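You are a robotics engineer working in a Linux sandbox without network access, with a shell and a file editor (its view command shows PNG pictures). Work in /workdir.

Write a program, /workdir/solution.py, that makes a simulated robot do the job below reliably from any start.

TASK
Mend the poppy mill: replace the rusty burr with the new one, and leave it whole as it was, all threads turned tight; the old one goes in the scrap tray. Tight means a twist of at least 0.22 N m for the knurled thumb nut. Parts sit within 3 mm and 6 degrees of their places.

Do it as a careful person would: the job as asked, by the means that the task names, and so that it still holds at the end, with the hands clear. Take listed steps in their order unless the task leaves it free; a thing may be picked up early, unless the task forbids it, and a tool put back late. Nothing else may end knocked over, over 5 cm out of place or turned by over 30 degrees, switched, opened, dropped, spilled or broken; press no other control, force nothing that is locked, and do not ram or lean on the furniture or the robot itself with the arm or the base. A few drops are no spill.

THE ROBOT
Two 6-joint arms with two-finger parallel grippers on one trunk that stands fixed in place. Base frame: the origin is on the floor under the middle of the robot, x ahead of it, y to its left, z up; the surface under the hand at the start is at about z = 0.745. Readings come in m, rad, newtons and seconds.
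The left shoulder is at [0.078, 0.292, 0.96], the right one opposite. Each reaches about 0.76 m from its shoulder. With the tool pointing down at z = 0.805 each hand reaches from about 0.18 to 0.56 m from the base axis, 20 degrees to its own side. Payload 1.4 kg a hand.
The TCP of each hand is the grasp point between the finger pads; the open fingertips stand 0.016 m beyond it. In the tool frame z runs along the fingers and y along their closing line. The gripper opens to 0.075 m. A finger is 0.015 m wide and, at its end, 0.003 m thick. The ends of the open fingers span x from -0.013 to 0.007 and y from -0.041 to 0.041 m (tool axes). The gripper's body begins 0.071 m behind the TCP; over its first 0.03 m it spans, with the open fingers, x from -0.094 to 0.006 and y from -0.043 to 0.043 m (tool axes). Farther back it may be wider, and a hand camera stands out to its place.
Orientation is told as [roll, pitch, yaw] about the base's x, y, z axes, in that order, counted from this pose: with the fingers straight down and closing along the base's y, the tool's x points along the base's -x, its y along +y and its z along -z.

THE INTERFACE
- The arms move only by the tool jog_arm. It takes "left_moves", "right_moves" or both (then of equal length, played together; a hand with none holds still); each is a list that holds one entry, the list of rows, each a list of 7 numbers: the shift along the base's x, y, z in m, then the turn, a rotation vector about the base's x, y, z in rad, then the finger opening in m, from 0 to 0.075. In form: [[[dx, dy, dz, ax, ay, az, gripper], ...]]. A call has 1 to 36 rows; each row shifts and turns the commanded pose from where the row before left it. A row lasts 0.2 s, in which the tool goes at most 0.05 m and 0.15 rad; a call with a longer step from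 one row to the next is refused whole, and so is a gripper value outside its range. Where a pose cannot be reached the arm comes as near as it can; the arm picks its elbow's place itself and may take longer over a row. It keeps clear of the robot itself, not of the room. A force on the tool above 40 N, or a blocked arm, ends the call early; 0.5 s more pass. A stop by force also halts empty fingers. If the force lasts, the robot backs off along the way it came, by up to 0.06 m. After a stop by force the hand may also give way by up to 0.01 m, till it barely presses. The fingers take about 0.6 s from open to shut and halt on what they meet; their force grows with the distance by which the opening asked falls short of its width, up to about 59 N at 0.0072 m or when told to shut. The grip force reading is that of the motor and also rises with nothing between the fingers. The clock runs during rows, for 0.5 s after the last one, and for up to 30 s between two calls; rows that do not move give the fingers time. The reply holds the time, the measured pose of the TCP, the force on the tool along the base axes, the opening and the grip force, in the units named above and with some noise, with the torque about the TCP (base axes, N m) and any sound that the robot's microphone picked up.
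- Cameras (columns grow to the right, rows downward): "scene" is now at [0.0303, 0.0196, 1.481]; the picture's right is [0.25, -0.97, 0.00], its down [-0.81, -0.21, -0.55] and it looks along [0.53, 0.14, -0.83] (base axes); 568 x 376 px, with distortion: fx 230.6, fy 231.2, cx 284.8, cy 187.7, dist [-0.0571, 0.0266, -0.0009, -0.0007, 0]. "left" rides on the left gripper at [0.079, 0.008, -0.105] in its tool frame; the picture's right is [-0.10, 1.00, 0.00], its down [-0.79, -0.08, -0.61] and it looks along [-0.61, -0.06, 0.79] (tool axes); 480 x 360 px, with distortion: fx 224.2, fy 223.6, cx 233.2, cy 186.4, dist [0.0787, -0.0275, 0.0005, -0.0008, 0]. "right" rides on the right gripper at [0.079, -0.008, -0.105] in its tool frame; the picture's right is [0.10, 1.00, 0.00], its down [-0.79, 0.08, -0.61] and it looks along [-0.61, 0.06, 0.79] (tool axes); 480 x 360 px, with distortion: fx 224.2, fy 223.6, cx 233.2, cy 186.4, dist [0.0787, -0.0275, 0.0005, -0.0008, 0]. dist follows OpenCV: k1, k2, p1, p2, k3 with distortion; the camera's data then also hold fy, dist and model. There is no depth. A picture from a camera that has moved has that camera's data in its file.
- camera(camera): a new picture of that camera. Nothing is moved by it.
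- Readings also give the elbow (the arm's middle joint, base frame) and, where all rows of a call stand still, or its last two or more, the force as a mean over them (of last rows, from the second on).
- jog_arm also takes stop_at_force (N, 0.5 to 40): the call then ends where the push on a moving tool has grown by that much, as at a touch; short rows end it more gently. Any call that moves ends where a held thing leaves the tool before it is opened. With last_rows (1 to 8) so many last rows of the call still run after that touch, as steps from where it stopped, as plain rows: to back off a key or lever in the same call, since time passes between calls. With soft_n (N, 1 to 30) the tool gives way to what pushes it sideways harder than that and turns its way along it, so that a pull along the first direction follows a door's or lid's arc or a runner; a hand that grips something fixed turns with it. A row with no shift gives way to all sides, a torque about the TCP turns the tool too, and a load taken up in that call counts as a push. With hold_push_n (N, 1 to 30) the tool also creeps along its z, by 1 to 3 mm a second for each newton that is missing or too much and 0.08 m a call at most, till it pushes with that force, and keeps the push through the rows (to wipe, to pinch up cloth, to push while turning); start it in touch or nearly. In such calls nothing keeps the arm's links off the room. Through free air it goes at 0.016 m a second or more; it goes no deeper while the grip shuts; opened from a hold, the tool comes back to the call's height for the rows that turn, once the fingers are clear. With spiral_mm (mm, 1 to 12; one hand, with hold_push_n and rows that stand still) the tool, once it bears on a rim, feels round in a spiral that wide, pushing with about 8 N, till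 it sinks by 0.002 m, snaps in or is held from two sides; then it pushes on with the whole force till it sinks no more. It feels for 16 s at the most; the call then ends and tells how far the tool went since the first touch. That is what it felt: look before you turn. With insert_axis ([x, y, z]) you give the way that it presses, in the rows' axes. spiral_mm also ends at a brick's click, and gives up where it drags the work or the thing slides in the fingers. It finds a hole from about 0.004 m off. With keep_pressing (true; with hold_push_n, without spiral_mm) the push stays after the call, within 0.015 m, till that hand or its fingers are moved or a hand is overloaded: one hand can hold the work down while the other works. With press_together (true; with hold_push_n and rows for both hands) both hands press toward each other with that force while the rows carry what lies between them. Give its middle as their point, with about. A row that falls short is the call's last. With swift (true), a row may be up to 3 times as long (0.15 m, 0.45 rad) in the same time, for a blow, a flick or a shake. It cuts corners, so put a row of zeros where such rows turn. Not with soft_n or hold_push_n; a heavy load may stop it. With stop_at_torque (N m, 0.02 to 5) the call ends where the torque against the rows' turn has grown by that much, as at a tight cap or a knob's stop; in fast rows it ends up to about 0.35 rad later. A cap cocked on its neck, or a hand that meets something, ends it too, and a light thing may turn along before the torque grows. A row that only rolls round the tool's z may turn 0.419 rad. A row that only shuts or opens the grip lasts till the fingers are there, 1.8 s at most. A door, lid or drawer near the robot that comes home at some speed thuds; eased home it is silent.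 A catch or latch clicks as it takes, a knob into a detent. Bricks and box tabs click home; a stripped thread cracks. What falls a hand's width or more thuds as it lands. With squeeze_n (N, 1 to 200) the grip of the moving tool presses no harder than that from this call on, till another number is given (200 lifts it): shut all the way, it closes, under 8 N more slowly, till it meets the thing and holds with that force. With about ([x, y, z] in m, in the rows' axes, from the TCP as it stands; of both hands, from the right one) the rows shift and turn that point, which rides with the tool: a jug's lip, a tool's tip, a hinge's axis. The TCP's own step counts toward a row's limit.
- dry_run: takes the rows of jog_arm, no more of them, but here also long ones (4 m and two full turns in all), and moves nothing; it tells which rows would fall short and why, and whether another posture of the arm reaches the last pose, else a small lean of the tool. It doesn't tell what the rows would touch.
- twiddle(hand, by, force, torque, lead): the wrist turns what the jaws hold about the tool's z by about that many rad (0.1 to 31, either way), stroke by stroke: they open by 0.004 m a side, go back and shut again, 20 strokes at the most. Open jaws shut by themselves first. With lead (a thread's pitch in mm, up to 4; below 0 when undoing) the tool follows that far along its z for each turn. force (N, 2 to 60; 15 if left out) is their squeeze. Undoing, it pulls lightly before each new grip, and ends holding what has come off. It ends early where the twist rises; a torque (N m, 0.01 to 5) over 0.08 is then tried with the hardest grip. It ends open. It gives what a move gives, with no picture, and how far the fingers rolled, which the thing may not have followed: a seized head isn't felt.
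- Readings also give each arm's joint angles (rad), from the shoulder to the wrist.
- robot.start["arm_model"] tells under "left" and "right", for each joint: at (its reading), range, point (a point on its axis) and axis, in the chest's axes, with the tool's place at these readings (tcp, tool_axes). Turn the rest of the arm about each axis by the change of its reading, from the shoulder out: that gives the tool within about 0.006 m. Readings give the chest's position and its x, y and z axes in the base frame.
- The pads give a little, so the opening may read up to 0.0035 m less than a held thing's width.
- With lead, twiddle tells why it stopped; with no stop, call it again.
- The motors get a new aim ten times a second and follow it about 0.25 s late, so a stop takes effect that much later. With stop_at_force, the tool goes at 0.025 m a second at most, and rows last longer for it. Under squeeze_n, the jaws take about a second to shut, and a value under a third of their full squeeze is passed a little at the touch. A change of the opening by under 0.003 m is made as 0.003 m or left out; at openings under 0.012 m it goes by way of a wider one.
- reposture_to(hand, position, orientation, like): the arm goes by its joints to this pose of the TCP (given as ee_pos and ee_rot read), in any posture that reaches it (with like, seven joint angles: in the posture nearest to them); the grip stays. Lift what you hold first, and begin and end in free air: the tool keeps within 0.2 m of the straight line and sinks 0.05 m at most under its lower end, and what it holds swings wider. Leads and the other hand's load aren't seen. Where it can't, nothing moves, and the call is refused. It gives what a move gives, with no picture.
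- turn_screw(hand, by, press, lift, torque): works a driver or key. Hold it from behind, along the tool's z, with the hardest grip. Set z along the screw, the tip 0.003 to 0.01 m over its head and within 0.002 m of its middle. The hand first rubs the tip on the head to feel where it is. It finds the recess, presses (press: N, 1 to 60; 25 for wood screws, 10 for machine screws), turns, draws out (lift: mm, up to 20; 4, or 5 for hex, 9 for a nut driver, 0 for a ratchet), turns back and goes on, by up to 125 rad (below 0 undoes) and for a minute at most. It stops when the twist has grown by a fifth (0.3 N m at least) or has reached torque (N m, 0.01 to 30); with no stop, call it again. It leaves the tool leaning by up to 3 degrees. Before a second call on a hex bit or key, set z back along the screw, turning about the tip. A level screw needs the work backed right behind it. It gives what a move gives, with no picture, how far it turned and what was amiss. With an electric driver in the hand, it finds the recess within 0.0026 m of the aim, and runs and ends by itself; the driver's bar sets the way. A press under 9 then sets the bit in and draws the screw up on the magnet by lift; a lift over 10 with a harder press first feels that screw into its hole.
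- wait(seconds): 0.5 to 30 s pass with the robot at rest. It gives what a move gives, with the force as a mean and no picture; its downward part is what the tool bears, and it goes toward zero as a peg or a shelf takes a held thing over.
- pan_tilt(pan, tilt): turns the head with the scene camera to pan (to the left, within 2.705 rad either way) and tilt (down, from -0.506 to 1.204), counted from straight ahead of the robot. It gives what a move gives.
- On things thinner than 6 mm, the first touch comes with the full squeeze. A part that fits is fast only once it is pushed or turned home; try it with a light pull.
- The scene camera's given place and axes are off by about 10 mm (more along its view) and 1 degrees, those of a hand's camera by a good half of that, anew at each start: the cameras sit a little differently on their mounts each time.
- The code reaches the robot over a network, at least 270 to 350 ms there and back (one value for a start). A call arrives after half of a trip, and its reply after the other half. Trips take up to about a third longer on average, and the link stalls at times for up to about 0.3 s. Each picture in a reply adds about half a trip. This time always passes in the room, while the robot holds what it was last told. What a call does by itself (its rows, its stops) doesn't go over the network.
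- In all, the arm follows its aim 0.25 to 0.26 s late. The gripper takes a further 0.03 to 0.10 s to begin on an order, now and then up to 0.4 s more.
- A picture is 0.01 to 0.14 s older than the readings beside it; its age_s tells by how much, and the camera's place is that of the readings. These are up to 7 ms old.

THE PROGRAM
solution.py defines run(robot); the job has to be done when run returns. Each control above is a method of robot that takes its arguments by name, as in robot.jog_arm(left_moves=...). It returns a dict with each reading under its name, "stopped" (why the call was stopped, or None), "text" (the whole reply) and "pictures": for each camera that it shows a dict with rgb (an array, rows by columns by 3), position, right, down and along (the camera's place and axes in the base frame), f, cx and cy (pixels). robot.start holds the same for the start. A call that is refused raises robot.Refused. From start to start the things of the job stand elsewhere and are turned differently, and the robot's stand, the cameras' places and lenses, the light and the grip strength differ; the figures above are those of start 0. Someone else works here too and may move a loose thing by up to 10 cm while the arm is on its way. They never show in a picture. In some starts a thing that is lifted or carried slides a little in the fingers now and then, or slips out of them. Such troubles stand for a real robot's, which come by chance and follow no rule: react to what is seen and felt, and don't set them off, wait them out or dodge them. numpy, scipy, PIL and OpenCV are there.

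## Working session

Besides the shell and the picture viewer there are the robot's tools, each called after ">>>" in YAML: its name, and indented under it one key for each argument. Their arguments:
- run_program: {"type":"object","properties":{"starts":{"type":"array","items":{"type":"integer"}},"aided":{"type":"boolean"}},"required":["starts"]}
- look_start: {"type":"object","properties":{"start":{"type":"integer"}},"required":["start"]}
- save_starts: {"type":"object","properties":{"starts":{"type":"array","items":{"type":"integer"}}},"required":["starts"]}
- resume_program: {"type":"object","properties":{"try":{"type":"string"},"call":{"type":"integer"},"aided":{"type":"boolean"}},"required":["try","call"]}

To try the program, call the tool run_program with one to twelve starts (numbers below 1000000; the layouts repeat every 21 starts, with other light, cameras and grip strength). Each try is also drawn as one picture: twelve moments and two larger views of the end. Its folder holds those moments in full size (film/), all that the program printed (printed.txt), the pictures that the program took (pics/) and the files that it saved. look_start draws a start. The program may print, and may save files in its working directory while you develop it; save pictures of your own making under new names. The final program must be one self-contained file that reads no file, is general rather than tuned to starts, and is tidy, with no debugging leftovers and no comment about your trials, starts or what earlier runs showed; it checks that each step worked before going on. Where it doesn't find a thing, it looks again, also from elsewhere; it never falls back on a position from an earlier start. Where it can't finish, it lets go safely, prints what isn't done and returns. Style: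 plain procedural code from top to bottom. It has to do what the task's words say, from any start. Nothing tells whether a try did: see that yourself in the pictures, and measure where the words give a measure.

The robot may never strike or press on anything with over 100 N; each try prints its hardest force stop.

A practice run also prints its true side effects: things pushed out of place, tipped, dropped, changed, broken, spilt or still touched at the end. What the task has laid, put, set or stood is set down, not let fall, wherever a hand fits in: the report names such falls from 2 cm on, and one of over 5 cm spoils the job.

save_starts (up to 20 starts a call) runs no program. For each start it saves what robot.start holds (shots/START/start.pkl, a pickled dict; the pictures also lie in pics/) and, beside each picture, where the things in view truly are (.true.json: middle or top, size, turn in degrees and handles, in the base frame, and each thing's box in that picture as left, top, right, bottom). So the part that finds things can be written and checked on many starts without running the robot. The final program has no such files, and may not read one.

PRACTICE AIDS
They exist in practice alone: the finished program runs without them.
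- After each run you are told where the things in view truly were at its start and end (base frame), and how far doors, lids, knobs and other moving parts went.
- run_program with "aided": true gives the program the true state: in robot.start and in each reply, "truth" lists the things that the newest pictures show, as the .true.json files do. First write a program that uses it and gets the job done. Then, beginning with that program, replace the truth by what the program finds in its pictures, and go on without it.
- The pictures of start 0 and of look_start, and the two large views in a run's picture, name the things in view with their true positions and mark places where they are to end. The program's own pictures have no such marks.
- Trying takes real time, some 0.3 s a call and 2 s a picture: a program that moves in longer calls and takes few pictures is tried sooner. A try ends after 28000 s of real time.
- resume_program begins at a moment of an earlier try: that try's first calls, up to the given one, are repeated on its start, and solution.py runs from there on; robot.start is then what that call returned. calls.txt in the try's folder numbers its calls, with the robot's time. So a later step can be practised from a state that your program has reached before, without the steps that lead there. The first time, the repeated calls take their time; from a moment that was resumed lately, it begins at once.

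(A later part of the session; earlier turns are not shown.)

```bash
cd /workdir && python - <<'EOF'
import dev,numpy as np
from scipy.spatial.transform import Rotation as Rot
np.set_printoptions(precision=3,suppress=True)
sol=dev.load()
for run,ns in(('034_start17',[274,276,277,278,300,301,302,303,304,305,306,307]),('034_start3',[224,225,226]),('034_start13',[275,276,277])):
    R=dev.records('runs/'+run)
    class R0: start=dev.unpack(R[0][2])
    sol.set_up(R0); a=sol.world.left
    for n in ns:
        k,kw,r=R[n]
        if 'left_ee_pos' not in r: continue
        q=np.array(r['left_joint angles'])[sol.JOINTS]; p,Rr,J=sol.forward(a,q)
        rows=np.array(kw['left_moves'][0]) if 'left_moves' in kw else np.zeros((1,7))
        print(run,n,r['time_s'],'q',q,'pos',r['left_ee_pos'],r['left_ee_rot'],r['left_wrist_force'],len(rows),'sum',rows[:,:6].sum(0),r['text'].split('head pan')[1][22:400].replace('\n','|'))
        if r['stopped']: print(rows[:10,:6])
EOF
```

```text
034_start17 274 476.5 q [-0.143  0.941  1.295  0.56   1.597  0.024] pos [0.5578, 0.3751, 0.7709] [0.015, -0.347, 0.169] [-1.0, -0.7, -5.0] 4 sum [ 0.012  0.002  0.036  0.01  -0.053  0.001] 
034_start17 276 479.8 q [-0.175  0.782  0.874  1.105  1.545 -0.112] pos [0.5563, 0.3885, 0.9471] [0.019, -0.383, 0.054] [-4.1, -0.4, -1.5] 16 sum [-0.183  0.077 -0.031 -0.066  0.057 -0.62 ] |stopped in row 8 (left hand): the held thing left the tool; the commanded pose is now the measured one
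[[-0.013 -0.002  0.012 -0.008  0.051  0.001]
 [-0.007 -0.001  0.038 -0.004  0.025  0.   ]
 [-0.004 -0.001  0.05  -0.001  0.008  0.   ]
 [ 0.002  0.     0.039  0.002 -0.016  0.   ]
 [ 0.008  0.001  0.004 -0.    -0.    -0.026]
 [-0.009  0.018  0.017  0.005 -0.05  -0.129]
 [-0.033  0.025  0.002 -0.     0.01  -0.176]
 [-0.049  0.025 -0.002 -0.009 -0.007 -0.183]
 [-0.044  0.011 -0.006 -0.015 -0.013 -0.107]
 [-0.023  0.005 -0.004 -0.004 -0.015 -0.027]]
034_start17 277 480.8 q [-0.152  0.791  0.866  1.101  1.564 -0.052] pos [0.5603, 0.3773, 0.9453] [0.014, -0.384, 0.094] [-6.5, -1.7, -2.0] 1 sum [ 0.     0.001 -0.002 -0.001 -0.    -0.001] 
034_start17 278 483.7 q [-0.651  0.023  1.859  1.251  1.611  0.026] pos [0.244, 0.447, 0.9652] [0.04, -0.009, 0.679] [4.4, 1.2, 1.2] 10 sum [-0.327  0.066  0.028 -0.119  0.352  0.578] 
034_start17 300 516.2 q [-0.094  1.047  1.072  0.6    1.691  0.316] pos [0.6072, 0.3578, 0.7794] [-0.027, -0.438, 0.441] [-11.0, -1.2, 1.2] 1 sum [ 0.007  0.001  0.006 -0.004 -0.023  0.038] 
034_start17 301 517.3 q [-0.094  1.056  1.033  0.609  1.702  0.353] pos [0.6149, 0.3587, 0.7849] [-0.042, -0.457, 0.485] [-10.1, 0.1, 0.9] 1 sum [ 0.008  0.001  0.006 -0.004 -0.021  0.043] 
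034_start17 302 519.1 q [-0.094  1.138  0.291  1.225  1.712  0.394] pos [0.6271, 0.3609, 0.9328] [-0.073, -0.501, 0.543] [-2.4, 0.2, 2.4] 12 sum [-0.041 -0.     0.006  0.031  0.092 -0.305] 
034_start17 303 520.2 q [-0.096  1.182  0.284  1.265  1.712  0.394] pos [0.6174, 0.3603, 0.9087] [-0.037, -0.433, 0.529] [3.2, 0.5, -2.8] 1 sum [0. 0. 0. 0. 0. 0.] 
034_start17 304 521.3 q [-0.101  1.124  0.267  1.21   1.712  0.391] pos [0.6342, 0.3656, 0.9492] [-0.1, -0.55, 0.56] [1.5, -0.5, 1.1] 1 sum [-0.001  0.009  0.005  0.003 -0.006  0.002] 
034_start17 305 525.3 q [-0.714  0.005  1.894  1.274  1.587 -0.086] pos [0.2231, 0.4498, 0.9632] [0.014, 0.031, 0.628] [-2.5, -2.1, -3.2] 13 sum [-0.399  0.085  0.036 -0.206  0.467  0.125] |stops so far: 1|stopped in row 13 (left hand): the arm was blocked; the commanded pose is now the measured one
[[-0.012  0.022  0.022  0.01  -0.006 -0.008]
 [-0.017  0.016  0.005  0.001  0.035  0.005]
 [-0.025  0.019  0.007 -0.002  0.046  0.006]
 [-0.035  0.021  0.007 -0.008  0.057  0.008]
 [-0.045  0.019  0.007 -0.016  0.064  0.011]
 [-0.052  0.013  0.004 -0.026  0.065  0.014]
 [-0.054  0.005  0.001 -0.033  0.059  0.016]
 [-0.049 -0.002 -0.002 -0.035  0.049  0.017]
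 [-0.04  -0.007 -0.004 -0.033  0.037  0.016]
 [-0.03  -0.008 -0.004 -0.027  0.027  0.013]]
034_start17 306 526.4 q [-0.719  0.003  1.895  1.269  1.587 -0.087] pos [0.2226, 0.4512, 0.9628] [0.014, 0.028, 0.63] [-0.2, -2.1, -2.7] 1 sum [-0.003  0.002  0.001  0.002 -0.01   0.002] |stops so far: 1
034_start17 307 527.6 q [-0.716  0.01   1.82   1.271  1.588 -0.08 ] pos [0.238, 0.4631, 0.9772] [0.019, -0.038, 0.635] [-4.5, -2.5, -2.6] 2 sum [ 0.014  0.004  0.009  0.015 -0.015  0.009] |stops so far: 1
034_start3 224 418.4 q [0.337 0.489 2.201 0.475 1.218 1.381] pos [0.3029, 0.1113, 0.7842] [-0.045, 0.35, 1.04] [-0.2, 0.4, -4.8] 4 sum [ 0.007 -0.006  0.028 -0.033 -0.018 -0.   ] 
034_start3 225 420.4 q [0.337 0.183 1.981 1.044 1.206 1.379] pos [0.2932, 0.1129, 0.919] [-0.002, 0.37, 1.053] [-0.6, 0.2, -2.7] 14 sum [0.182 0.171 0.133 0.014 0.017 0.478] |stopped in row 4 (left hand): the held thing left the tool; the commanded pose is now the measured one
[[-0.011  0.005  0.021  0.017  0.05   0.002]
 [-0.006  0.002  0.038  0.009  0.024 -0.   ]
 [-0.001  0.     0.048  0.     0.    -0.   ]
 [ 0.004 -0.002  0.037 -0.008 -0.024 -0.   ]
 [ 0.006 -0.002  0.02  -0.01  -0.028 -0.001]
 [ 0.022  0.008 -0.007  0.006  0.018  0.04 ]
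 [ 0.028  0.014  0.003  0.     0.002  0.061]
 [ 0.039  0.026  0.003 -0.    -0.     0.089]
 [ 0.04   0.036  0.    -0.001 -0.005  0.1  ]
 [ 0.031  0.037 -0.002 -0.    -0.008  0.087]]
034_start3 226 421.4 q [0.339 0.183 1.983 1.042 1.206 1.379] pos [0.2932, 0.1126, 0.9187] [-0.003, 0.37, 1.053] [1.9, -0.2, 0.2] 1 sum [-0.    -0.001 -0.002  0.001 -0.003  0.   ] 
034_start13 275 487.2 q [0.574 0.524 2.138 0.504 1.211 1.312] pos [0.2602, 0.0539, 0.7848] [-0.07, 0.353, 0.729] [-0.2, 0.0, -4.8] 4 sum [ 0.005 -0.008  0.03  -0.042 -0.012  0.001] 
034_start13 276 489.2 q [0.569 0.216 1.831 1.143 1.19  1.306] pos [0.2582, 0.0534, 0.9468] [-0.054, 0.381, 0.735] [0.8, 0.2, -3.1] 14 sum [0.184 0.179 0.13  0.016 0.011 0.599] |stopped in row 5 (left hand): the held thing left the tool; the commanded pose is now the measured one
[[-0.009  0.007  0.022  0.024  0.039  0.001]
 [-0.005  0.003  0.038  0.014  0.021 -0.   ]
 [-0.001  0.001  0.048  0.     0.001 -0.   ]
 [ 0.004 -0.002  0.037 -0.013 -0.02  -0.   ]
 [ 0.005 -0.003  0.02  -0.017 -0.026 -0.001]
 [ 0.023  0.008 -0.012  0.012  0.021  0.048]
 [ 0.029  0.015  0.001 -0.    -0.     0.079]
 [ 0.04   0.028  0.001 -0.001 -0.002  0.114]
 [ 0.04   0.038  0.    -0.001 -0.004  0.127]
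 [ 0.03   0.038 -0.001 -0.001 -0.006  0.109]]
034_start13 277 490.8 q [0.569 0.218 1.833 1.141 1.19  1.306] pos [0.2577, 0.0531, 0.9462] [-0.052, 0.38, 0.735] [0.2, 1.0, -0.2] 1 sum [ 0.    -0.    -0.002 -0.002  0.001 -0.   ] 
```

```bash
cd /workdir && cat > elbow.py <<'EOF'
import sys,re,glob,dev,numpy as np,pickle,os
rows=[]
for f in sorted(glob.glob(f'runs/{sys.argv[1]}*')):
    R=dev.records(f); step=0; prev=None
    for l in open(f+'/log.txt'):
        m=re.match(r'(\d+) \d+ === step (\d+)',l)
        if m: step=int(m[2])
        m=re.match(r'(\d+) \d+ (drive|fingers \S+|creep \[.*?\]|drive push \S+) p=\[(.*?)\](.*)',l)
        if not m: continue
        n=int(m[1]); k,kw,r=R[n]; p=np.array(m[3].split(),float)
        if 'left_moves' in kw:
            q=r['left_joint angles']; mm=re.search(r'miss \[(.*?)\]',m[4])
            kind=m[2].split()[0]+('p' if 'push' in m[2] else '')
            rows.append((f[9:],n,step,kind,q[3],np.linalg.norm(np.array(mm[1].split(),float)) if mm else (np.linalg.norm(p-prev) if prev is not None else 0)))
        prev=p
for lo,hi in zip([0,.5,.7,.85,1,1.2,1.5,2],[.5,.7,.85,1,1.2,1.5,2,3]):
    s=f'{lo}-{hi}'
    for kind in('drive','fingers'):
        a=[x[5] for x in rows if x[3]==kind and lo<=x[4]<hi]
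        if a: s+=f'  {kind} n={len(a)} {np.percentile(a,[50,90,98]).round(1)}'
    print(s)
for run in sorted({x[0] for x in rows}): print(run,[round(min([x[4] for x in rows if x[0]==run and x[2]==s],default=9),2) for s in range(16)])
EOF
python elbow.py 034
```

```text
0-0.5  drive n=22 [ 4.8 17.  31.1]  fingers n=18 [  4.4  13.7 115.4]
0.5-0.7  drive n=24 [ 6.7 12.3 15.8]  fingers n=19 [4.3 9.5 9.9]
0.7-0.85  drive n=146 [ 3.3 10.2 14.2]  fingers n=90 [1.2 3.2 4.2]
0.85-1  drive n=142 [ 3.   8.5 14.9]  fingers n=54 [1.1 2.2 4.4]
1-1.2  drive n=292 [ 2.7  6.4 10.4]  fingers n=128 [1.1 2.9 6.7]
1.2-1.5  drive n=487 [2.4 5.4 9.6]  fingers n=329 [1.  2.1 3.6]
1.5-2  drive n=355 [2.2 4.4 5.9]  fingers n=176 [ 0.9  2.2 23.3]
2-3  drive n=268 [2.4 4.5 6.1]  fingers n=181 [ 0.6  1.7 44.4]
start10 [1.05, 1.11, 1.02, 1.13, 0.99, 1.14, 1.15, 1.83, 1.05, 1.05, 0.68, 1.11, 1.09, 1.04, 1.11, 1.66]
start11 [1.16, 1.19, 0.78, 1.2, 1.02, 1.23, 1.43, 9, 9, 9, 9, 9, 9, 9, 9, 9]
start12 [0.84, 0.75, 0.35, 0.81, 0.7, 0.76, 0.8, 1.87, 0.7, 0.75, 0.68, 0.73, 0.69, 0.46, 9, 9]
start13 [1.49, 1.5, 1.22, 1.52, 1.42, 1.54, 1.43, 1.87, 1.18, 1.45, 1.37, 1.52, 1.49, 1.24, 1.5, 1.88]
start14 [1.03, 1.1, 1.03, 1.13, 0.96, 1.13, 1.12, 1.89, 1.04, 1.05, 0.94, 1.07, 1.07, 1.03, 1.1, 1.62]
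start15 [0.8, 0.88, 0.7, 0.9, 0.94, 0.88, 0.88, 1.86, 0.81, 0.77, 0.87, 0.85, 0.84, 0.72, 0.87, 1.52]
start16 [1.15, 1.19, 1.11, 1.21, 1.04, 1.2, 1.22, 1.86, 1.15, 1.15, 0.68, 1.19, 1.17, 0.75, 1.18, 1.69]
start17 [0.89, 0.89, 0.67, 0.92, 1.05, 0.87, 0.86, 1.82, 0.27, 0.95, 1.02, 0.96, 0.93, 0.65, 0.85, 1.29]
start2 [1.86, 1.94, 1.74, 1.97, 1.84, 9, 9, 9, 9, 9, 9, 9, 9, 9, 9, 9]
start3 [1.2, 1.28, 0.91, 1.3, 1.26, 1.3, 1.3, 1.92, 1.36, 9, 9, 9, 9, 9, 9, 9]
start6 [1.02, 1.08, 0.95, 1.12, 1.0, 1.1, 1.11, 1.82, 1.03, 1.04, 1.06, 1.06, 1.04, 0.95, 1.07, 1.63]
start7 [1.32, 1.4, 1.04, 1.42, 1.16, 1.44, 1.22, 1.9, 1.37, 1.37, 0.95, 1.39, 1.4, 1.08, 1.41, 1.83]
```

```bash
cd /workdir && cat > x_sync.py <<'EOF'
import numpy as np
def main(sol,r):
    sol.set_up(r); W=sol.world; a=W.left
    def txt(rep): return rep['text'].split('head pan')[1][22:300].replace('\n','|')
    def dither(tag):
        amp=np.repeat(np.r_[np.linspace(2.5,.7,8)*(-1)**np.arange(8),0],2)
        raw(a.command+amp[:,None]*sol.FRICTION)
        p,R,_=sol.forward(a,a.command); p2,R2,_=sol.forward(a,a.q)
        print(tag,'q-cmd',((a.q-a.command)*1000).round(),'cart',((p2-p)*1000).round(1),(sol.turn_of(R2@R.T)*1000).round(),'elbow',a.q[2].round(2))
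    def raw(cmds,**o):
        p,R,_=sol.forward(a,a.command); rows=[]
        for q in cmds:
            pn,Rn,_=sol.forward(a,q); rows.append(np.r_[pn-p,sol.turn_of(Rn@R.T),.075].tolist()); p,R=pn,Rn
        a.command=cmds[-1]; rep=r.jog_arm(left_moves=[rows],**o); sol.read(rep); return rep
    def to(p,lean=.1):
        q=sol.joints_for(a,np.array(p),sol.attitude(sol.bearing(a,np.array(p)),lean))[0]
        return raw(np.linspace(a.command,q,20)[1:])
    dither('start'); sol.rest(W.right)
    for p in([.24,.47,.22],[.4,.2,.22],[.52,.29,.22],[.55,.29,.22],[.3,.3,.1],[.5,.4,.1]):
        to(p,.1 if p[0]<.51 else .3); dither(str(p)); dither(' again')
    to([.52,.29,.24],.3)
    for n in range(2):
        p0=np.array(r.last['left_ee_pos'])
        rep=r.jog_arm(left_moves=[[[.03,0,0,0,0,0,.075]]*5]); print('out',np.array(rep['left_ee_pos'])-p0,rep['stopped'],txt(rep))
        rep=r.jog_arm(left_moves=[[[0,0,0,0,0,0,.075]]*3]); print('zero',((np.array(rep['left_ee_pos'])-p0)*1000).round(),rep['stopped'],txt(rep))
        if n: sol.read(rep); a.command=a.q; to([.4,.2,.22])
        else: rep=r.jog_arm(left_moves=[[[-.03,0,0,0,0,0,.075]]*5]); sol.read(rep); print('back',((np.array(rep['left_ee_pos'])-p0)*1000).round(),txt(rep))
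        dither('after out of reach'); a.command=a.q; to([.52,.29,.24],.3)
    for p in([.52,.29,.24],[.3,.3,.2]):
        to(p,.3); dither('before rep'); rep=r.last
        rep2=r.reposture_to(hand='left',position=rep['left_ee_pos'],orientation=rep['left_ee_rot'],like=rep['left_joint angles']); a.command=a.q; sol.read(rep2)
        print('reposture moved',((np.array(rep2['left_ee_pos'])-rep['left_ee_pos'])*1000).round(),txt(rep2)); dither('after rep')
EOF
./go.sh "main=x_sync.main" "import x_sync"
```

```text
(no output)
```

>>> run_program:
  starts: [12,17]
  aided: true

```text
start 12: the program ran to its end; ended at 1 s after 1 calls; force stops 0; side effects: none; picture: runs/035_start12/film.png
truly, at the start (base frame, m): poppy mill foot middle [0.44, -0.034, 0.821], turned -52.0 degrees; new burr middle [0.54, 0.156, 0.757], turned -119.0 degrees; dark runner middle [0.44, -0.034, 0.809], turned -52.0 degrees; brass hopper middle [0.44, -0.034, 0.837], turned -52.0 degrees; mill crank middle [0.461, -0.06, 0.868], turned -52.0 degrees; thrust collar middle [0.44, -0.034, 0.867], turned -52.0 degrees; knurled thumb nut middle [0.44, -0.034, 0.88], turned -52.0 degrees; axle cap middle [0.44, -0.034, 0.896], turned -52.0 degrees; rusty burr middle [0.44, -0.034, 0.793], turned -52.0 degrees; scrap top [0.558, -0.236, 0.749], turned -73.0 degrees; scrap tray middle [0.558, -0.236, 0.756], turned -73.0 degrees; spares board middle [0.527, 0.182, 0.75], turned -99.0 degrees; serviette middle [0.544, -0.513, 0.766], its own corners [[0.512, -0.491, 0.746], [0.52, -0.598, 0.746], [0.634, -0.513, 0.757], [0.534, -0.416, 0.746]], 22% lying open
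truly, at the end (base frame, m): poppy mill foot middle [0.44, -0.034, 0.821], turned -52.0 degrees; new burr middle [0.54, 0.156, 0.757], turned -119.0 degrees; dark runner middle [0.44, -0.034, 0.809], turned -52.0 degrees; brass hopper middle [0.44, -0.034, 0.837], turned -52.0 degrees; mill crank middle [0.461, -0.06, 0.868], turned -52.0 degrees; thrust collar middle [0.44, -0.034, 0.867], turned -52.0 degrees; knurled thumb nut middle [0.44, -0.034, 0.88], turned -52.0 degrees; axle cap middle [0.44, -0.034, 0.896], turned -52.0 degrees; rusty burr middle [0.44, -0.034, 0.793], turned -52.0 degrees; scrap top [0.558, -0.236, 0.749], turned -73.0 degrees; scrap tray middle [0.558, -0.236, 0.756], turned -73.0 degrees; spares board middle [0.527, 0.182, 0.75], turned -99.0 degrees; serviette middle [0.544, -0.513, 0.766], its own corners [[0.512, -0.491, 0.746], [0.52, -0.598, 0.746], [0.634, -0.513, 0.757], [0.534, -0.416, 0.746]], 22% lying open
EXC Refused('row 3 steps farther than a row can; nothing moved')
calls 0 t 0.0 real 1

start 17: the program ran to its end; ended at 1 s after 1 calls; force stops 0; side effects: none; picture: runs/035_start17/film.png
truly, at the start (base frame, m): poppy mill foot middle [0.522, 0.173, 0.821], turned -101.0 degrees; new burr middle [0.563, 0.379, 0.757], turned -42.0 degrees; dark runner middle [0.522, 0.173, 0.809], turned -101.0 degrees; brass hopper middle [0.522, 0.173, 0.837], turned -101.0 degrees; mill crank middle [0.516, 0.14, 0.868], turned -101.0 degrees; thrust collar middle [0.522, 0.173, 0.867], turned -101.0 degrees; knurled thumb nut middle [0.522, 0.173, 0.88], turned -101.0 degrees; axle cap middle [0.522, 0.173, 0.896], turned -101.0 degrees; rusty burr middle [0.522, 0.173, 0.793], turned -101.0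 degrees; scrap top [0.564, -0.051, 0.749], turned -115.0 degrees; serviette middle [0.594, -0.363, 0.766], its own corners [[0.562, -0.341, 0.746], [0.571, -0.447, 0.746], [0.684, -0.363, 0.757], [0.584, -0.266, 0.746]], 22% lying open; scrap tray middle [0.564, -0.051, 0.756], turned -115.0 degrees; spares board middle [0.576, 0.382, 0.75], turned -58.0 degrees
truly, at the end (base frame, m): poppy mill foot middle [0.522, 0.173, 0.821], turned -101.0 degrees; new burr middle [0.563, 0.379, 0.757], turned -42.0 degrees; dark runner middle [0.522, 0.173, 0.809], turned -101.0 degrees; brass hopper middle [0.522, 0.173, 0.837], turned -101.0 degrees; mill crank middle [0.516, 0.14, 0.868], turned -101.0 degrees; thrust collar middle [0.522, 0.173, 0.867], turned -101.0 degrees; knurled thumb nut middle [0.522, 0.173, 0.88], turned -101.0 degrees; axle cap middle [0.522, 0.173, 0.896], turned -101.0 degrees; rusty burr middle [0.522, 0.173, 0.793], turned -101.0 degrees; scrap top [0.564, -0.051, 0.749], turned -115.0 degrees; serviette middle [0.594, -0.363, 0.766], its own corners [[0.562, -0.341, 0.746], [0.571, -0.447, 0.746], [0.684, -0.363, 0.757], [0.584, -0.266, 0.746]], 22% lying open; scrap tray middle [0.564, -0.051, 0.756], turned -115.0 degrees; spares board middle [0.576, 0.382, 0.75], turned -58.0 degrees
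EXC Refused('row 3 steps farther than a row can; nothing moved')
calls 0 t 0.0 real 1
```

```bash
cd /workdir && sed -i 's/rep=r.jog_arm(left_moves=\[rows\],\*\*o)/rep=r.jog_arm(left_moves=[rows],swift=True,**o)/' x_sync.py && grep -c swift x_sync.py
```

```text
1
```

>>> run_program:
  starts: [12,17]
  aided: true

```text
start 12: the program ran to its end; ended at 149 s after 39 calls; force stops 0; side effects: none; picture: runs/036_start12/film.png
truly, at the start (base frame, m): poppy mill foot middle [0.44, -0.034, 0.821], turned -52.0 degrees; new burr middle [0.54, 0.156, 0.757], turned -119.0 degrees; dark runner middle [0.44, -0.034, 0.809], turned -52.0 degrees; brass hopper middle [0.44, -0.034, 0.837], turned -52.0 degrees; mill crank middle [0.461, -0.06, 0.868], turned -52.0 degrees; thrust collar middle [0.44, -0.034, 0.867], turned -52.0 degrees; knurled thumb nut middle [0.44, -0.034, 0.88], turned -52.0 degrees; axle cap middle [0.44, -0.034, 0.896], turned -52.0 degrees; rusty burr middle [0.44, -0.034, 0.793], turned -52.0 degrees; scrap top [0.558, -0.236, 0.749], turned -73.0 degrees; scrap tray middle [0.558, -0.236, 0.756], turned -73.0 degrees; spares board middle [0.527, 0.182, 0.75], turned -99.0 degrees; serviette middle [0.544, -0.513, 0.766], its own corners [[0.512, -0.491, 0.746], [0.52, -0.598, 0.746], [0.634, -0.513, 0.757], [0.534, -0.416, 0.746]], 22% lying open
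truly, at the end (base frame, m): poppy mill foot middle [0.44, -0.034, 0.821], turned -52.0 degrees; new burr middle [0.54, 0.156, 0.757], turned -119.0 degrees; dark runner middle [0.44, -0.034, 0.809], turned -52.0 degrees; brass hopper middle [0.44, -0.034, 0.837], turned -52.0 degrees; mill crank middle [0.461, -0.06, 0.868], turned -52.0 degrees; thrust collar middle [0.44, -0.034, 0.867], turned -52.0 degrees; knurled thumb nut middle [0.44, -0.034, 0.88], turned -52.0 degrees; axle cap middle [0.44, -0.034, 0.896], turned -52.0 degrees; rusty burr middle [0.44, -0.034, 0.793], turned -52.0 degrees; scrap top [0.558, -0.236, 0.749], turned -73.0 degrees; spares board middle [0.527, 0.182, 0.75], turned -99.0 degrees; serviette middle [0.544, -0.513, 0.766], its own corners [[0.512, -0.491, 0.746], [0.52, -0.598, 0.746], [0.634, -0.513, 0.757], [0.534, -0.416, 0.746]], 22% lying open; blue shorts middle [0.589, 0.525, 0.78], its own corners (two of the hem, then the upper outer ends) [[0.548, 0.533, 0.746], [0.56, 0.434, 0.746], [0.671, 0.424, 0.75], [0.702, 0.553, 0.748]], the middle of its top edge [0.618, 0.461, 0.746], 18% lying open
start q-cmd [ 6. 15. 34.  4.  8.  4.] cart [ -5.5   4.4 -11.8] [43. 34. -2.] elbow 1.37
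[0.24, 0.47, 0.22] q-cmd [  7.  45.  32. -21.  77.   9.] cart [ -9.2   6.1 -17.3] [18. 92.  9.] elbow 1.88
 again q-cmd [  2.  46.  32. -28.  79.   6.] cart [ -9.2   8.2 -18. ] [22. 90. 12.] elbow 1.89
[0.4, 0.2, 0.22] q-cmd [ 22.  10.  84. -26.  79.  22.] cart [-11.2   8.2 -22.7] [93. 42.  8.] elbow 1.44
 again q-cmd [ 23.   5.  83. -29.  79.  21.] cart [-10.3   7.7 -20.8] [91. 33.  6.] elbow 1.44
[0.52, 0.29, 0.22] q-cmd [ 14.  -4.  97. -27.  84.  17.] cart [-12.6   7.  -24. ] [77. 63. 26.] elbow 1.07
 again q-cmd [ 17.   9.  66. -18.  82.  14.] cart [ -8.3   5.6 -21.3] [76. 54. 21.] elbow 1.04
[0.55, 0.29, 0.22] q-cmd [  9.  -4.  94. -25.  80.   7.] cart [ -8.9   8.8 -22. ] [76. 63. 21.] elbow 0.69
 again q-cmd [ 16. -32. 131. -42.  84.  17.] cart [-11.3   5.6 -18.5] [77. 53. 25.] elbow 0.73
[0.3, 0.3, 0.1] q-cmd [ 21.  65.  28. -39.  80.  23.] cart [ -7.8   7.4 -19.8] [78. 51.  9.] elbow 2.28
 again q-cmd [ 22.  56.  39. -38.  79.  17.] cart [-11.6   7.3 -20. ] [78. 56.  2.] elbow 2.29
[0.5, 0.4, 0.1] q-cmd [ 8. 38. 11.  7. 78.  9.] cart [-10.    6.8 -18.1] [62. 70.  9.] elbow 1.1
 again q-cmd [ 7. 36. 13. 14. 78.  5.] cart [-12.4   7.1 -17.6] [62. 78.  6.] elbow 1.1
out [ 0. -0.  0.] None 
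zero [34. -2.  9.] None 
back [-112.   -2.   15.] 
after out of reach q-cmd [  27. -505.  793. -238.   84.   24.] cart [-120.8    6.3  -21.3] [75. 47. 21.] elbow 1.63
out [ 0. -0. -0.] None 
zero [ 28.  -1. -10.] None 
after out of reach q-cmd [-13. -17.  11.  -6. -10. -13.] cart [-0.2  3.6  2.9] [-12.  -9.  -1.] elbow 1.37
before rep q-cmd [ 3.  4. 11. -4.  0.  2.] cart [-0.6 -1.3 -4.6] [-0. 11. -1.] elbow 0.85
reposture moved [-0.  0. -0.] 
after rep q-cmd [ -0.  18. -20.  15.  -0.  -0.] cart [ 0.3 -0.  -2.9] [ 0. 14.  0.] elbow 0.83
before rep q-cmd [ 5. -1.  3.  7.  1.  8.] cart [-2.5 -1.3 -1. ] [-1. 10.  3.] elbow 2.13
reposture moved [-0. -0.  0.] 
after rep q-cmd [ 2. -6. -0. 10.  2.  2.] cart [-2.3 -0.3  1. ] [ 1.  4. -0.] elbow 2.13
calls 39 t 149.3 real 299

start 17: the program ran to its end; ended at 155 s after 39 calls; force stops 0; side effects: none; picture: runs/036_start17/film.png
truly, at the start (base frame, m): poppy mill foot middle [0.522, 0.173, 0.821], turned -101.0 degrees; new burr middle [0.563, 0.379, 0.757], turned -42.0 degrees; dark runner middle [0.522, 0.173, 0.809], turned -101.0 degrees; brass hopper middle [0.522, 0.173, 0.837], turned -101.0 degrees; mill crank middle [0.516, 0.14, 0.868], turned -101.0 degrees; thrust collar middle [0.522, 0.173, 0.867], turned -101.0 degrees; knurled thumb nut middle [0.522, 0.173, 0.88], turned -101.0 degrees; axle cap middle [0.522, 0.173, 0.896], turned -101.0 degrees; rusty burr middle [0.522, 0.173, 0.793], turned -101.0 degrees; scrap top [0.564, -0.051, 0.749], turned -115.0 degrees; serviette middle [0.594, -0.363, 0.766], its own corners [[0.562, -0.341, 0.746], [0.571, -0.447, 0.746], [0.684, -0.363, 0.757], [0.584, -0.266, 0.746]], 22% lying open; scrap tray middle [0.564, -0.051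, 0.756], turned -115.0 degrees; spares board middle [0.576, 0.382, 0.75], turned -58.0 degrees
truly, at the end (base frame, m): poppy mill foot middle [0.522, 0.173, 0.821], turned -101.0 degrees; new burr middle [0.563, 0.379, 0.757], turned -42.0 degrees; dark runner middle [0.522, 0.173, 0.809], turned -101.0 degrees; brass hopper middle [0.522, 0.173, 0.837], turned -101.0 degrees; mill crank middle [0.516, 0.14, 0.868], turned -101.0 degrees; thrust collar middle [0.522, 0.173, 0.867], turned -101.0 degrees; knurled thumb nut middle [0.522, 0.173, 0.88], turned -101.0 degrees; axle cap middle [0.522, 0.173, 0.896], turned -101.0 degrees; rusty burr middle [0.522, 0.173, 0.793], turned -101.0 degrees; scrap top [0.564, -0.051, 0.749], turned -115.0 degrees; spares board middle [0.576, 0.382, 0.75], turned -58.0 degrees; serviette middle [0.594, -0.363, 0.766], its own corners [[0.562, -0.341, 0.746], [0.571, -0.447, 0.746], [0.684, -0.363, 0.757], [0.584, -0.266, 0.746]], 22% lying open
start q-cmd [ 1.  1. -1.  4.  2. -0.] cart [-0.6  0.1  0.1] [ 2.  4. -1.] elbow 1.63
[0.24, 0.47, 0.22] q-cmd [-2. -1.  4.  1.  2. -0.] cart [-1.5 -0.2 -0.7] [-1.  5.  2.] elbow 1.86
 again q-cmd [-3.  4. -3.  3.  1. -3.] cart [-0.7  0.9 -0. ] [-2.  4. -0.] elbow 1.85
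[0.4, 0.2, 0.22] q-cmd [ 1.  2.  2.  2.  2. -1.] cart [-0.9  0.4 -1.1] [ 3.  5. -2.] elbow 1.36
 again q-cmd [-1.  2.  6. -0. -0. -3.] cart [-1.   0.8 -1.9] [ 2.  7. -2.] elbow 1.37
[0.52, 0.29, 0.22] q-cmd [3. 7. 1. 1. 3. 0.] cart [-0.4 -0.8 -3.5] [ 3. 10. -2.] elbow 0.97
 again q-cmd [-0.  3.  5.  3. -0. -2.] cart [-1.6  0.2 -2.9] [ 1. 11. -2.] elbow 0.98
[0.55, 0.29, 0.22] q-cmd [-3.  3.  5. -6. -4. -5.] cart [ 0.9  0.9 -2.5] [-2.  1. -3.] elbow 0.61
 again q-cmd [  2.  -0.  16. -10.   3.  -2.] cart [-0.  -0.2 -3.9] [ 4.  6. -2.] elbow 0.62
[0.3, 0.3, 0.1] q-cmd [-3. -1.  5. -1. -0. -5.] cart [-1.6  1.  -0.9] [ 0.  4. -2.] elbow 2.26
 again q-cmd [ 2.  5.  6. -6.  2. -1.] cart [-1.1 -0.2 -2.3] [ 2.  5. -3.] elbow 2.26
[0.5, 0.4, 0.1] q-cmd [-1. 10. -1.  3. -0. -5.] cart [-1.5  0.2 -3.9] [-2. 12. -4.] elbow 1.09
 again q-cmd [-0.  7.  1.  2. -0. -7.] cart [-1.4  0.1 -3.4] [-2. 10. -7.] elbow 1.09
out [ 0. -0.  0.] None 
zero [24. -2.  5.] None 
back [-120.   -1.   16.] 
after out of reach q-cmd [   6. -541.  773. -226.    3.   -0.] cart [-120.7    1.1   -5.2] [ 3.  6. -5.] elbow 1.62
out [ 0. -0. -0.] None 
zero [ 29.  -0. -10.] None 
after out of reach q-cmd [ -6. -12.  -3.   4.  -3.  -4.] cart [-0.1  2.   4.7] [ -5. -10.   2.] elbow 1.36
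before rep q-cmd [ 3.  1.  4. -3.  2.  3.] cart [ 0.2 -1.3 -1.2] [0. 1. 1.] elbow 0.85
reposture moved [-0.  0. -0.] 
after rep q-cmd [-1.  7.  3.  0.  2. -1.] cart [-0.2  1.  -4. ] [ 2. 10.  1.] elbow 0.85
before rep q-cmd [-0. -2. 10. -3. -0. -2.] cart [-1.9  0.2 -2.3] [ 1.  5. -2.] elbow 2.14
reposture moved [0. 0. 0.] 
after rep q-cmd [-2. -4.  2.  5. -3. -1.] cart [-1.6  0.   0.1] [-3.  3.  1.] elbow 2.14
calls 39 t 154.5 real 302
```

```bash
cd /workdir && cat > /tmp/e3.py <<'EOF'
import sys; sys.path.insert(0,'/workdir')
from ed import rep,func
rep("ELBOW_LIMIT = 2.6\n","ELBOW_RANGE = 0.6, 2.6\n")
rep("    high[2] = min(high[2], ELBOW_LIMIT)\n","    low[2], high[2] = ELBOW_RANGE\n")
rep("np.clip(commands, arm.low + 0.01, arm.high + 0.05 * ELBOW - 0.01)","np.clip(commands, arm.low - 0.15 * ELBOW + 0.01, arm.high + 0.05 * ELBOW - 0.01)")
func('find_aim','')
rep('''        short = "out of reach" in reply["text"]
        if short:
            find_aim(arm, reply)
        if short or reply["stopped"]:
            arm.command = arm.q
            break
''','''        stopped = reply["stopped"] or "out of reach" in reply["text"]
        if stopped:
            read(world.robot.wait(seconds=1.0))
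            arm.command = arm.q
            break
''')
rep('''    if short or reply["stopped"]:
        raise''','''    if stopped:
        raise''')
rep('''def press(arm, push):''','''def settle(arm):
    """After a stop the robot's aim is only roughly known. Shaken ever less, the joints come to rest on it."""
    sway = np.repeat(np.r_[np.linspace(2.5, 0.7, 8) * (-1) ** np.arange(8), 0], 2)
    send(arm, arm.command + sway[:, None] * FRICTION)
    arm.command, arm.bias = arm.q, np.zeros(6)


def press(arm, push):''')
rep('''    """Go up, across above everything on the table, and down to a pose."""
''','''    """Go up, across above everything on the table, and down to a pose. An empty hand opens wide."""
    arm.opening = 0.0 if arm.part else WIDE_OPEN
''')
rep('''    arm.opening, rise = opening_for(part), 0.0
''','''    rise = 0.0
''')
rep('''        reach_down(arm, part.p + (part.grip + rise) * UP, R)
''','''        arm.opening = opening_for(part)
        reach_down(arm, part.p + (part.grip + rise) * UP, R)
''')
rep('''    yaw, lean = mill_attitude(part)
    arm.opening = opening_for(part)
    for _ in range(3):''','''    yaw, lean = mill_attitude(part)
    for _ in range(4):''')
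rep('''        go_exactly(arm, part.p + part.grip * UP, attitude(yaw, lean), MM, step=0.015)
        if grasp(arm, part):
''','''        arm.opening = opening_for(part)
        go_exactly(arm, part.p + part.grip * UP, attitude(yaw, lean), 2 * MM, step=0.015)
        if grasp(arm, part):
''')
rep('''    """Shut the fingers on a part, which settles between them. Tells whether they hold it."""
    set_fingers(arm, 0.0)
    if not -0.0045 < arm.width - part.width < 0.0008:
''','''    """Shut the fingers on a part, which settles between them. Tells whether they hold it, and
    not so deep that they could have caught the part under it as well."""
    set_fingers(arm, 0.0)
    deep = part.place == "mill" and arm.p[2] < part.p[2] + part.grip - 0.0028
    if deep or not -0.0045 < arm.width - part.width < 0.0008:
''')
rep('''    arm = world.left
    arm.opening = 0.062
    R = attitude(bearing(arm, world.nut.p), lean)
    travel(arm, world.foot.p + 0.165 * UP, R)
    check_mill(arm)
''','''    arm = world.left
    R = attitude(bearing(arm, world.nut.p), lean)
    travel(arm, world.foot.p + 0.17 * UP, R)
    check_mill(arm)
    arm.opening = 0.062
''')
rep("(3, 0, -1.5), 54, 12.5, 54,","(3, 0, -1.5), 54, 14, 54,")
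func('nut_strokes','''
def nut_strokes():
    """The yaws between which the hand can swing round the nut, and the lean that this takes."""
    arm, p = world.left, world.foot.p + 0.142 * UP
    out = bearing(arm, p)
    options = ((out - span * DEG, out + span * DEG, lean * DEG)
               for room in (0.22, 0.12, 0.03) for span in (105, 90, 75, 60, 45) for lean in (0, 8, 14, 20, 26, 32)
               if all(joints_for(arm, p + rise * UP, attitude(out + share * span * DEG, lean * DEG))[1] > room
                      for share, rise in ((1, 0), (-1, 0), (0, 0.03), (0.5, 0), (-0.5, 0))))
    return first(options, "turn the nut")
''')
rep('''    set_fingers(arm, max(arm.width, 0.062))
    rest(arm)
''','''    set_fingers(arm, max(arm.width, 0.062))
    rest(arm)
    settle(arm)
''')
rep('''    """Look at the mill afresh, as it may have been moved or turned."""''','''    """Look at the mill afresh, as it may have been moved or turned. Gives the view."""''')
rep('''        find_crank([view])
''','''        find_crank([view])
    return view
''')
func('find_on_axle','''
def find_on_axle(view, part):
    """Whether a lost part has slid down the axle, onto its seat or onto the tips of the pins there."""
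    doubt = np.diag(np.repeat([1.5 * MM, 0.002], 3) ** 2)
    share, height = max((fit(view, altered(part, p=world.foot.p + height * UP, R=np.eye(3), extras=[]), doubt)[0], height)
                        for height in loose_seat(part) + np.array([0, PIN]))
    if share < 0.65:
        return False
    part.place, part.p, part.R = "mill", world.foot.p + height * UP, turn(yaw_of(part.R) * UP)
    world.stack.append(part)
    if part is world.hopper:
        find_crank([view])
    return True
''')
rep('''    if world.crank_yaw is not None:
        find_mill()
    for part in world.things:
        if part.place == "lost" and not (norm((part.p - world.foot.p)[:2]) < 0.03 and find_on_axle(part)):
            find_fallen(part)
''','''    if world.crank_yaw is not None:
        view = find_mill()
        for part in world.things:
            if part.place == "lost" and not (norm((part.p - world.foot.p)[:2]) < 0.03 and find_on_axle(view, part)):
                find_fallen(part)
''')
EOF
python /tmp/e3.py && sed -i 's/wrap(.find_on_axle.,lambda o,part:/wrap("find_on_axle",lambda o,view,part:/' hooks.py && cat > /tmp/m.py <<'EOF'
import sys; sys.path.insert(0,'/workdir')
import dev,pickle,numpy as np
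from lay import LAY
sol=dev.load()
class R0: start=pickle.load(open('/workdir/shots/0/start.pkl','rb'))
sol.set_up(R0); W=sol.world; a=W.left; D=sol.DEG
for k in range(20):
    sol.move_mill(np.array(LAY[k]['poppy mill foot']['centre']))
    lo,hi,lean=sol.nut_strokes(); p=W.foot.p+.14*sol.UP
    print(k,W.foot.p[:2],round((hi-lo)/2/D),round(lean/D),[sol.joints_for(a,p,sol.attitude(y,lean))[0][2].round(2) for y in(lo,(lo+hi)/2,hi)])
sol.move_mill([2,2]); W.board=np.array([2.,2,0]); W.new.p=W.board; W.tray.p=W.board
part=W.old; part.place='table'; W.stack=[]
for arm in(W.left,):
  for x in np.arange(.68,.17,-.03):
    s='%.2f '%x
    for y in np.arange(.6,-.35,-.05):
        part.p=np.array([x,y,0.]); old=next(sol.any_attitude(arm,part),None)
        ch=[(sol.bearing(arm,part.p)+yy*D,l*D) for l in(40,-22,-30,0,12,26,-15) for yy in(0,15,-15,30,-30,50,-50,70,-70,90,-90,110,-110)]
        new=old or next(sol.attitudes(arm,part,part.p,ch),None)
        s+=' o ' if old else '%3d'%round(new[1]/D) if new else ' . '
    print(s)
EOF
python /tmp/m.py
```

```text
0 [0.4 0.2] 105 8 [np.float64(1.47), np.float64(1.4), np.float64(1.47)]
1 [0.5 0.2] 105 8 [np.float64(1.39), np.float64(1.32), np.float64(1.39)]
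2 [0.3 0.1] 105 0 [np.float64(2.03), np.float64(1.79), np.float64(2.03)]
3 [0.5 0.2] 105 8 [np.float64(1.29), np.float64(1.21), np.float64(1.29)]
4 [0.5 0.1] 90 14 [np.float64(1.06), np.float64(1.21), np.float64(1.06)]
5 [0.5 0.1] 75 14 [np.float64(0.95), np.float64(1.08), np.float64(0.95)]
6 [0.5 0.2] 105 8 [np.float64(1.26), np.float64(1.18), np.float64(1.26)]
7 [0.4 0.1] 105 8 [np.float64(1.5), np.float64(1.43), np.float64(1.5)]
8 [0.5 0. ] 75 20 [np.float64(0.96), np.float64(1.26), np.float64(0.96)]
9 [0.5 0. ] 75 20 [np.float64(0.95), np.float64(1.25), np.float64(0.95)]
10 [0.5 0.1] 105 8 [np.float64(1.13), np.float64(1.03), np.float64(1.13)]
11 [0.5 0.1] 105 8 [np.float64(1.26), np.float64(1.18), np.float64(1.26)]
12 [ 0.4 -0. ] 60 26 [np.float64(0.94), np.float64(1.28), np.float64(0.94)]
13 [0.4 0.2] 105 8 [np.float64(1.52), np.float64(1.45), np.float64(1.52)]
14 [0.5 0.2] 105 8 [np.float64(1.19), np.float64(1.1), np.float64(1.19)]
15 [0.5 0.1] 75 14 [np.float64(0.96), np.float64(1.09), np.float64(0.96)]
16 [0.5 0.1] 105 8 [np.float64(1.26), np.float64(1.18), np.float64(1.26)]
17 [0.5 0.2] 75 20 [np.float64(0.96), np.float64(1.26), np.float64(0.96)]
18 [0.4 0.2] 105 8 [np.float64(1.44), np.float64(1.37), np.float64(1.44)]
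19 [0.5 0.1] 105 8 [np.float64(1.28), np.float64(1.2), np.float64(1.28)]
0.68  .  .  .  40 40 40 40 40 40 40 .  .  .  .  .  .  .  .  . 
0.65  .  40 40 40 o  o  o  o  o  40 40 40 .  .  .  .  .  .  . 
0.62  40 40 o  o  o  o  o  o  o  o  o  40 40 .  .  .  .  .  . 
0.59  40 o  o  o  o  o  o  o  o  o  o  o  40 40 .  .  .  .  . 
0.56  o  o  o  o  o  o  o  o  o  o  o  o  o  40 40 .  .  .  . 
0.53  o  o  o  o  o  o  o  o  o  o  o  o  o  o  40 .  .  .  . 
0.50  o  o  o  o  o  o  o  o  o  o  o  o  o  o  o  40 .  .  . 
0.47  o  o  o  o  o  o  o  o  o  o  o  o  o  o  o  40 .  .  . 
0.44  o  o  o  o  o  o  o  o  o  o  o  o  o  o  o  o  40 .  . 
0.41  o  o  o  o  o  o  o  o  o  o  o  o  o  o  o  o  40 .  . 
0.38  o  o  o  o  o  o  o  o  o  o  o  o  o  o  o  o  o  40 . 
0.35  o  o  o  o  o  o  o  o  o  o  o  o  o  o  o  o  o  40 . 
0.32  o  o  o  o  o  o  o  o  o  o  o  o  o  o  o  o  o  40 . 
0.29  o  o  o  o  o  o  o  o  o  o  o  o  o  o  o  o  o  o  40
0.26  o  o  o  o  o  o  o  o  o  o  o  o  o  o  o  o  o  o  40
0.23  o  o  o  o  o  o  o  o  o  o  o  o  o  o  o  o  o  40 40
0.20 -22-22-22-22-22-22-22-22-22-22-22-22-22-22 40 40-22 .  . 
```

```bash
cd /workdir && cat > /tmp/e4.py <<'EOF'
import sys; sys.path.insert(0,'/workdir')
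from ed import rep,func
func('mill_attitude','''
def astride(crank_yaw):
    """Choices with the crank between the fingers and the hand leaning clear of its knob."""
    ways = ((0, 0), (180, 0), (0, 8), (180, 8), (180, -10), (0, 15), (180, 15), (180, -20), (0, 22), (0, 28), (180, -28))
    return [(crank_yaw + (side + skew) * DEG, lean * DEG) for skew in (0, 10, -10, 22, -22) for side, lean in ways]


def mill_attitude(part):
    """The hopper is held with the crank between the fingers. For all else the hand leans back, so
    that the axle passes in front of it and the camera looks down along the axle."""
    arm, place = world.left, world.foot.p + part.seat * UP
    choices = sideways(arm, place, np.array([-20, -26]) * DEG)
    if part is world.hopper:
        choices = astride(yaw_of(part.R if part.place == "mill" else world.runner.R))
    return first(attitudes(arm, part, place, choices, True), f"reach the {part.name} on the mill")
''')
func('any_attitude','''
def any_attitude(arm, part):
    """Attitudes in which a part can be taken as it lies, only to lay it somewhere else."""
    choices = [choice for leans in ((26, 32), (12, 0, -15), (40, -22, -30)) for choice in ahead(arm, part.p, np.array(leans) * DEG)]
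    return attitudes(arm, part, part.p, astride(yaw_of(part.R)) if part.extras else choices)
''')
rep("yaws = (0, 15, -15, 30, -30, 50, -50, 70, -70, 90, -90)","yaws = (0, 15, -15, 30, -30, 50, -50, 70, -70, 90, -90, 110, -110)")
EOF
python /tmp/e4.py && export OMP_NUM_THREADS=1 && time python mock.py 0 2 2>&1 | cut -c1-200 | tail -80
```

```text
5/0 mill [510. 140.] ok t=829 cpu=18 relays=['new']
      putting on the hopper: no room for turn 14
10/0 mill [488. 122.] ok t=837 cpu=13 relays=['new']
      putting on the hopper: not in view mill @ [224.   2.]
12/0 mill [435. -25.] ok t=844 cpu=19 relays=['new']
      taking off the nut: not in view mill @ [225.   8.]
      turning the nut tight: not in view mill @ [225.   8.]
16/0 mill [454. 111.] ok t=803 cpu=11 relays=['new', 'hop']
      putting on the hopper: no room for turn 14
3/1 mill [482. 224.] ok t=793 cpu=15 relays=['new']
      putting on the hopper: no room for turn -14
10/1 mill [488. 128.] ok t=839 cpu=15 relays=['new']
      putting on the hopper: not in view mill @ [224.  -0.]
40 of 40
real	5m1.923s
user	6m42.529s
sys	0m0.595s
```

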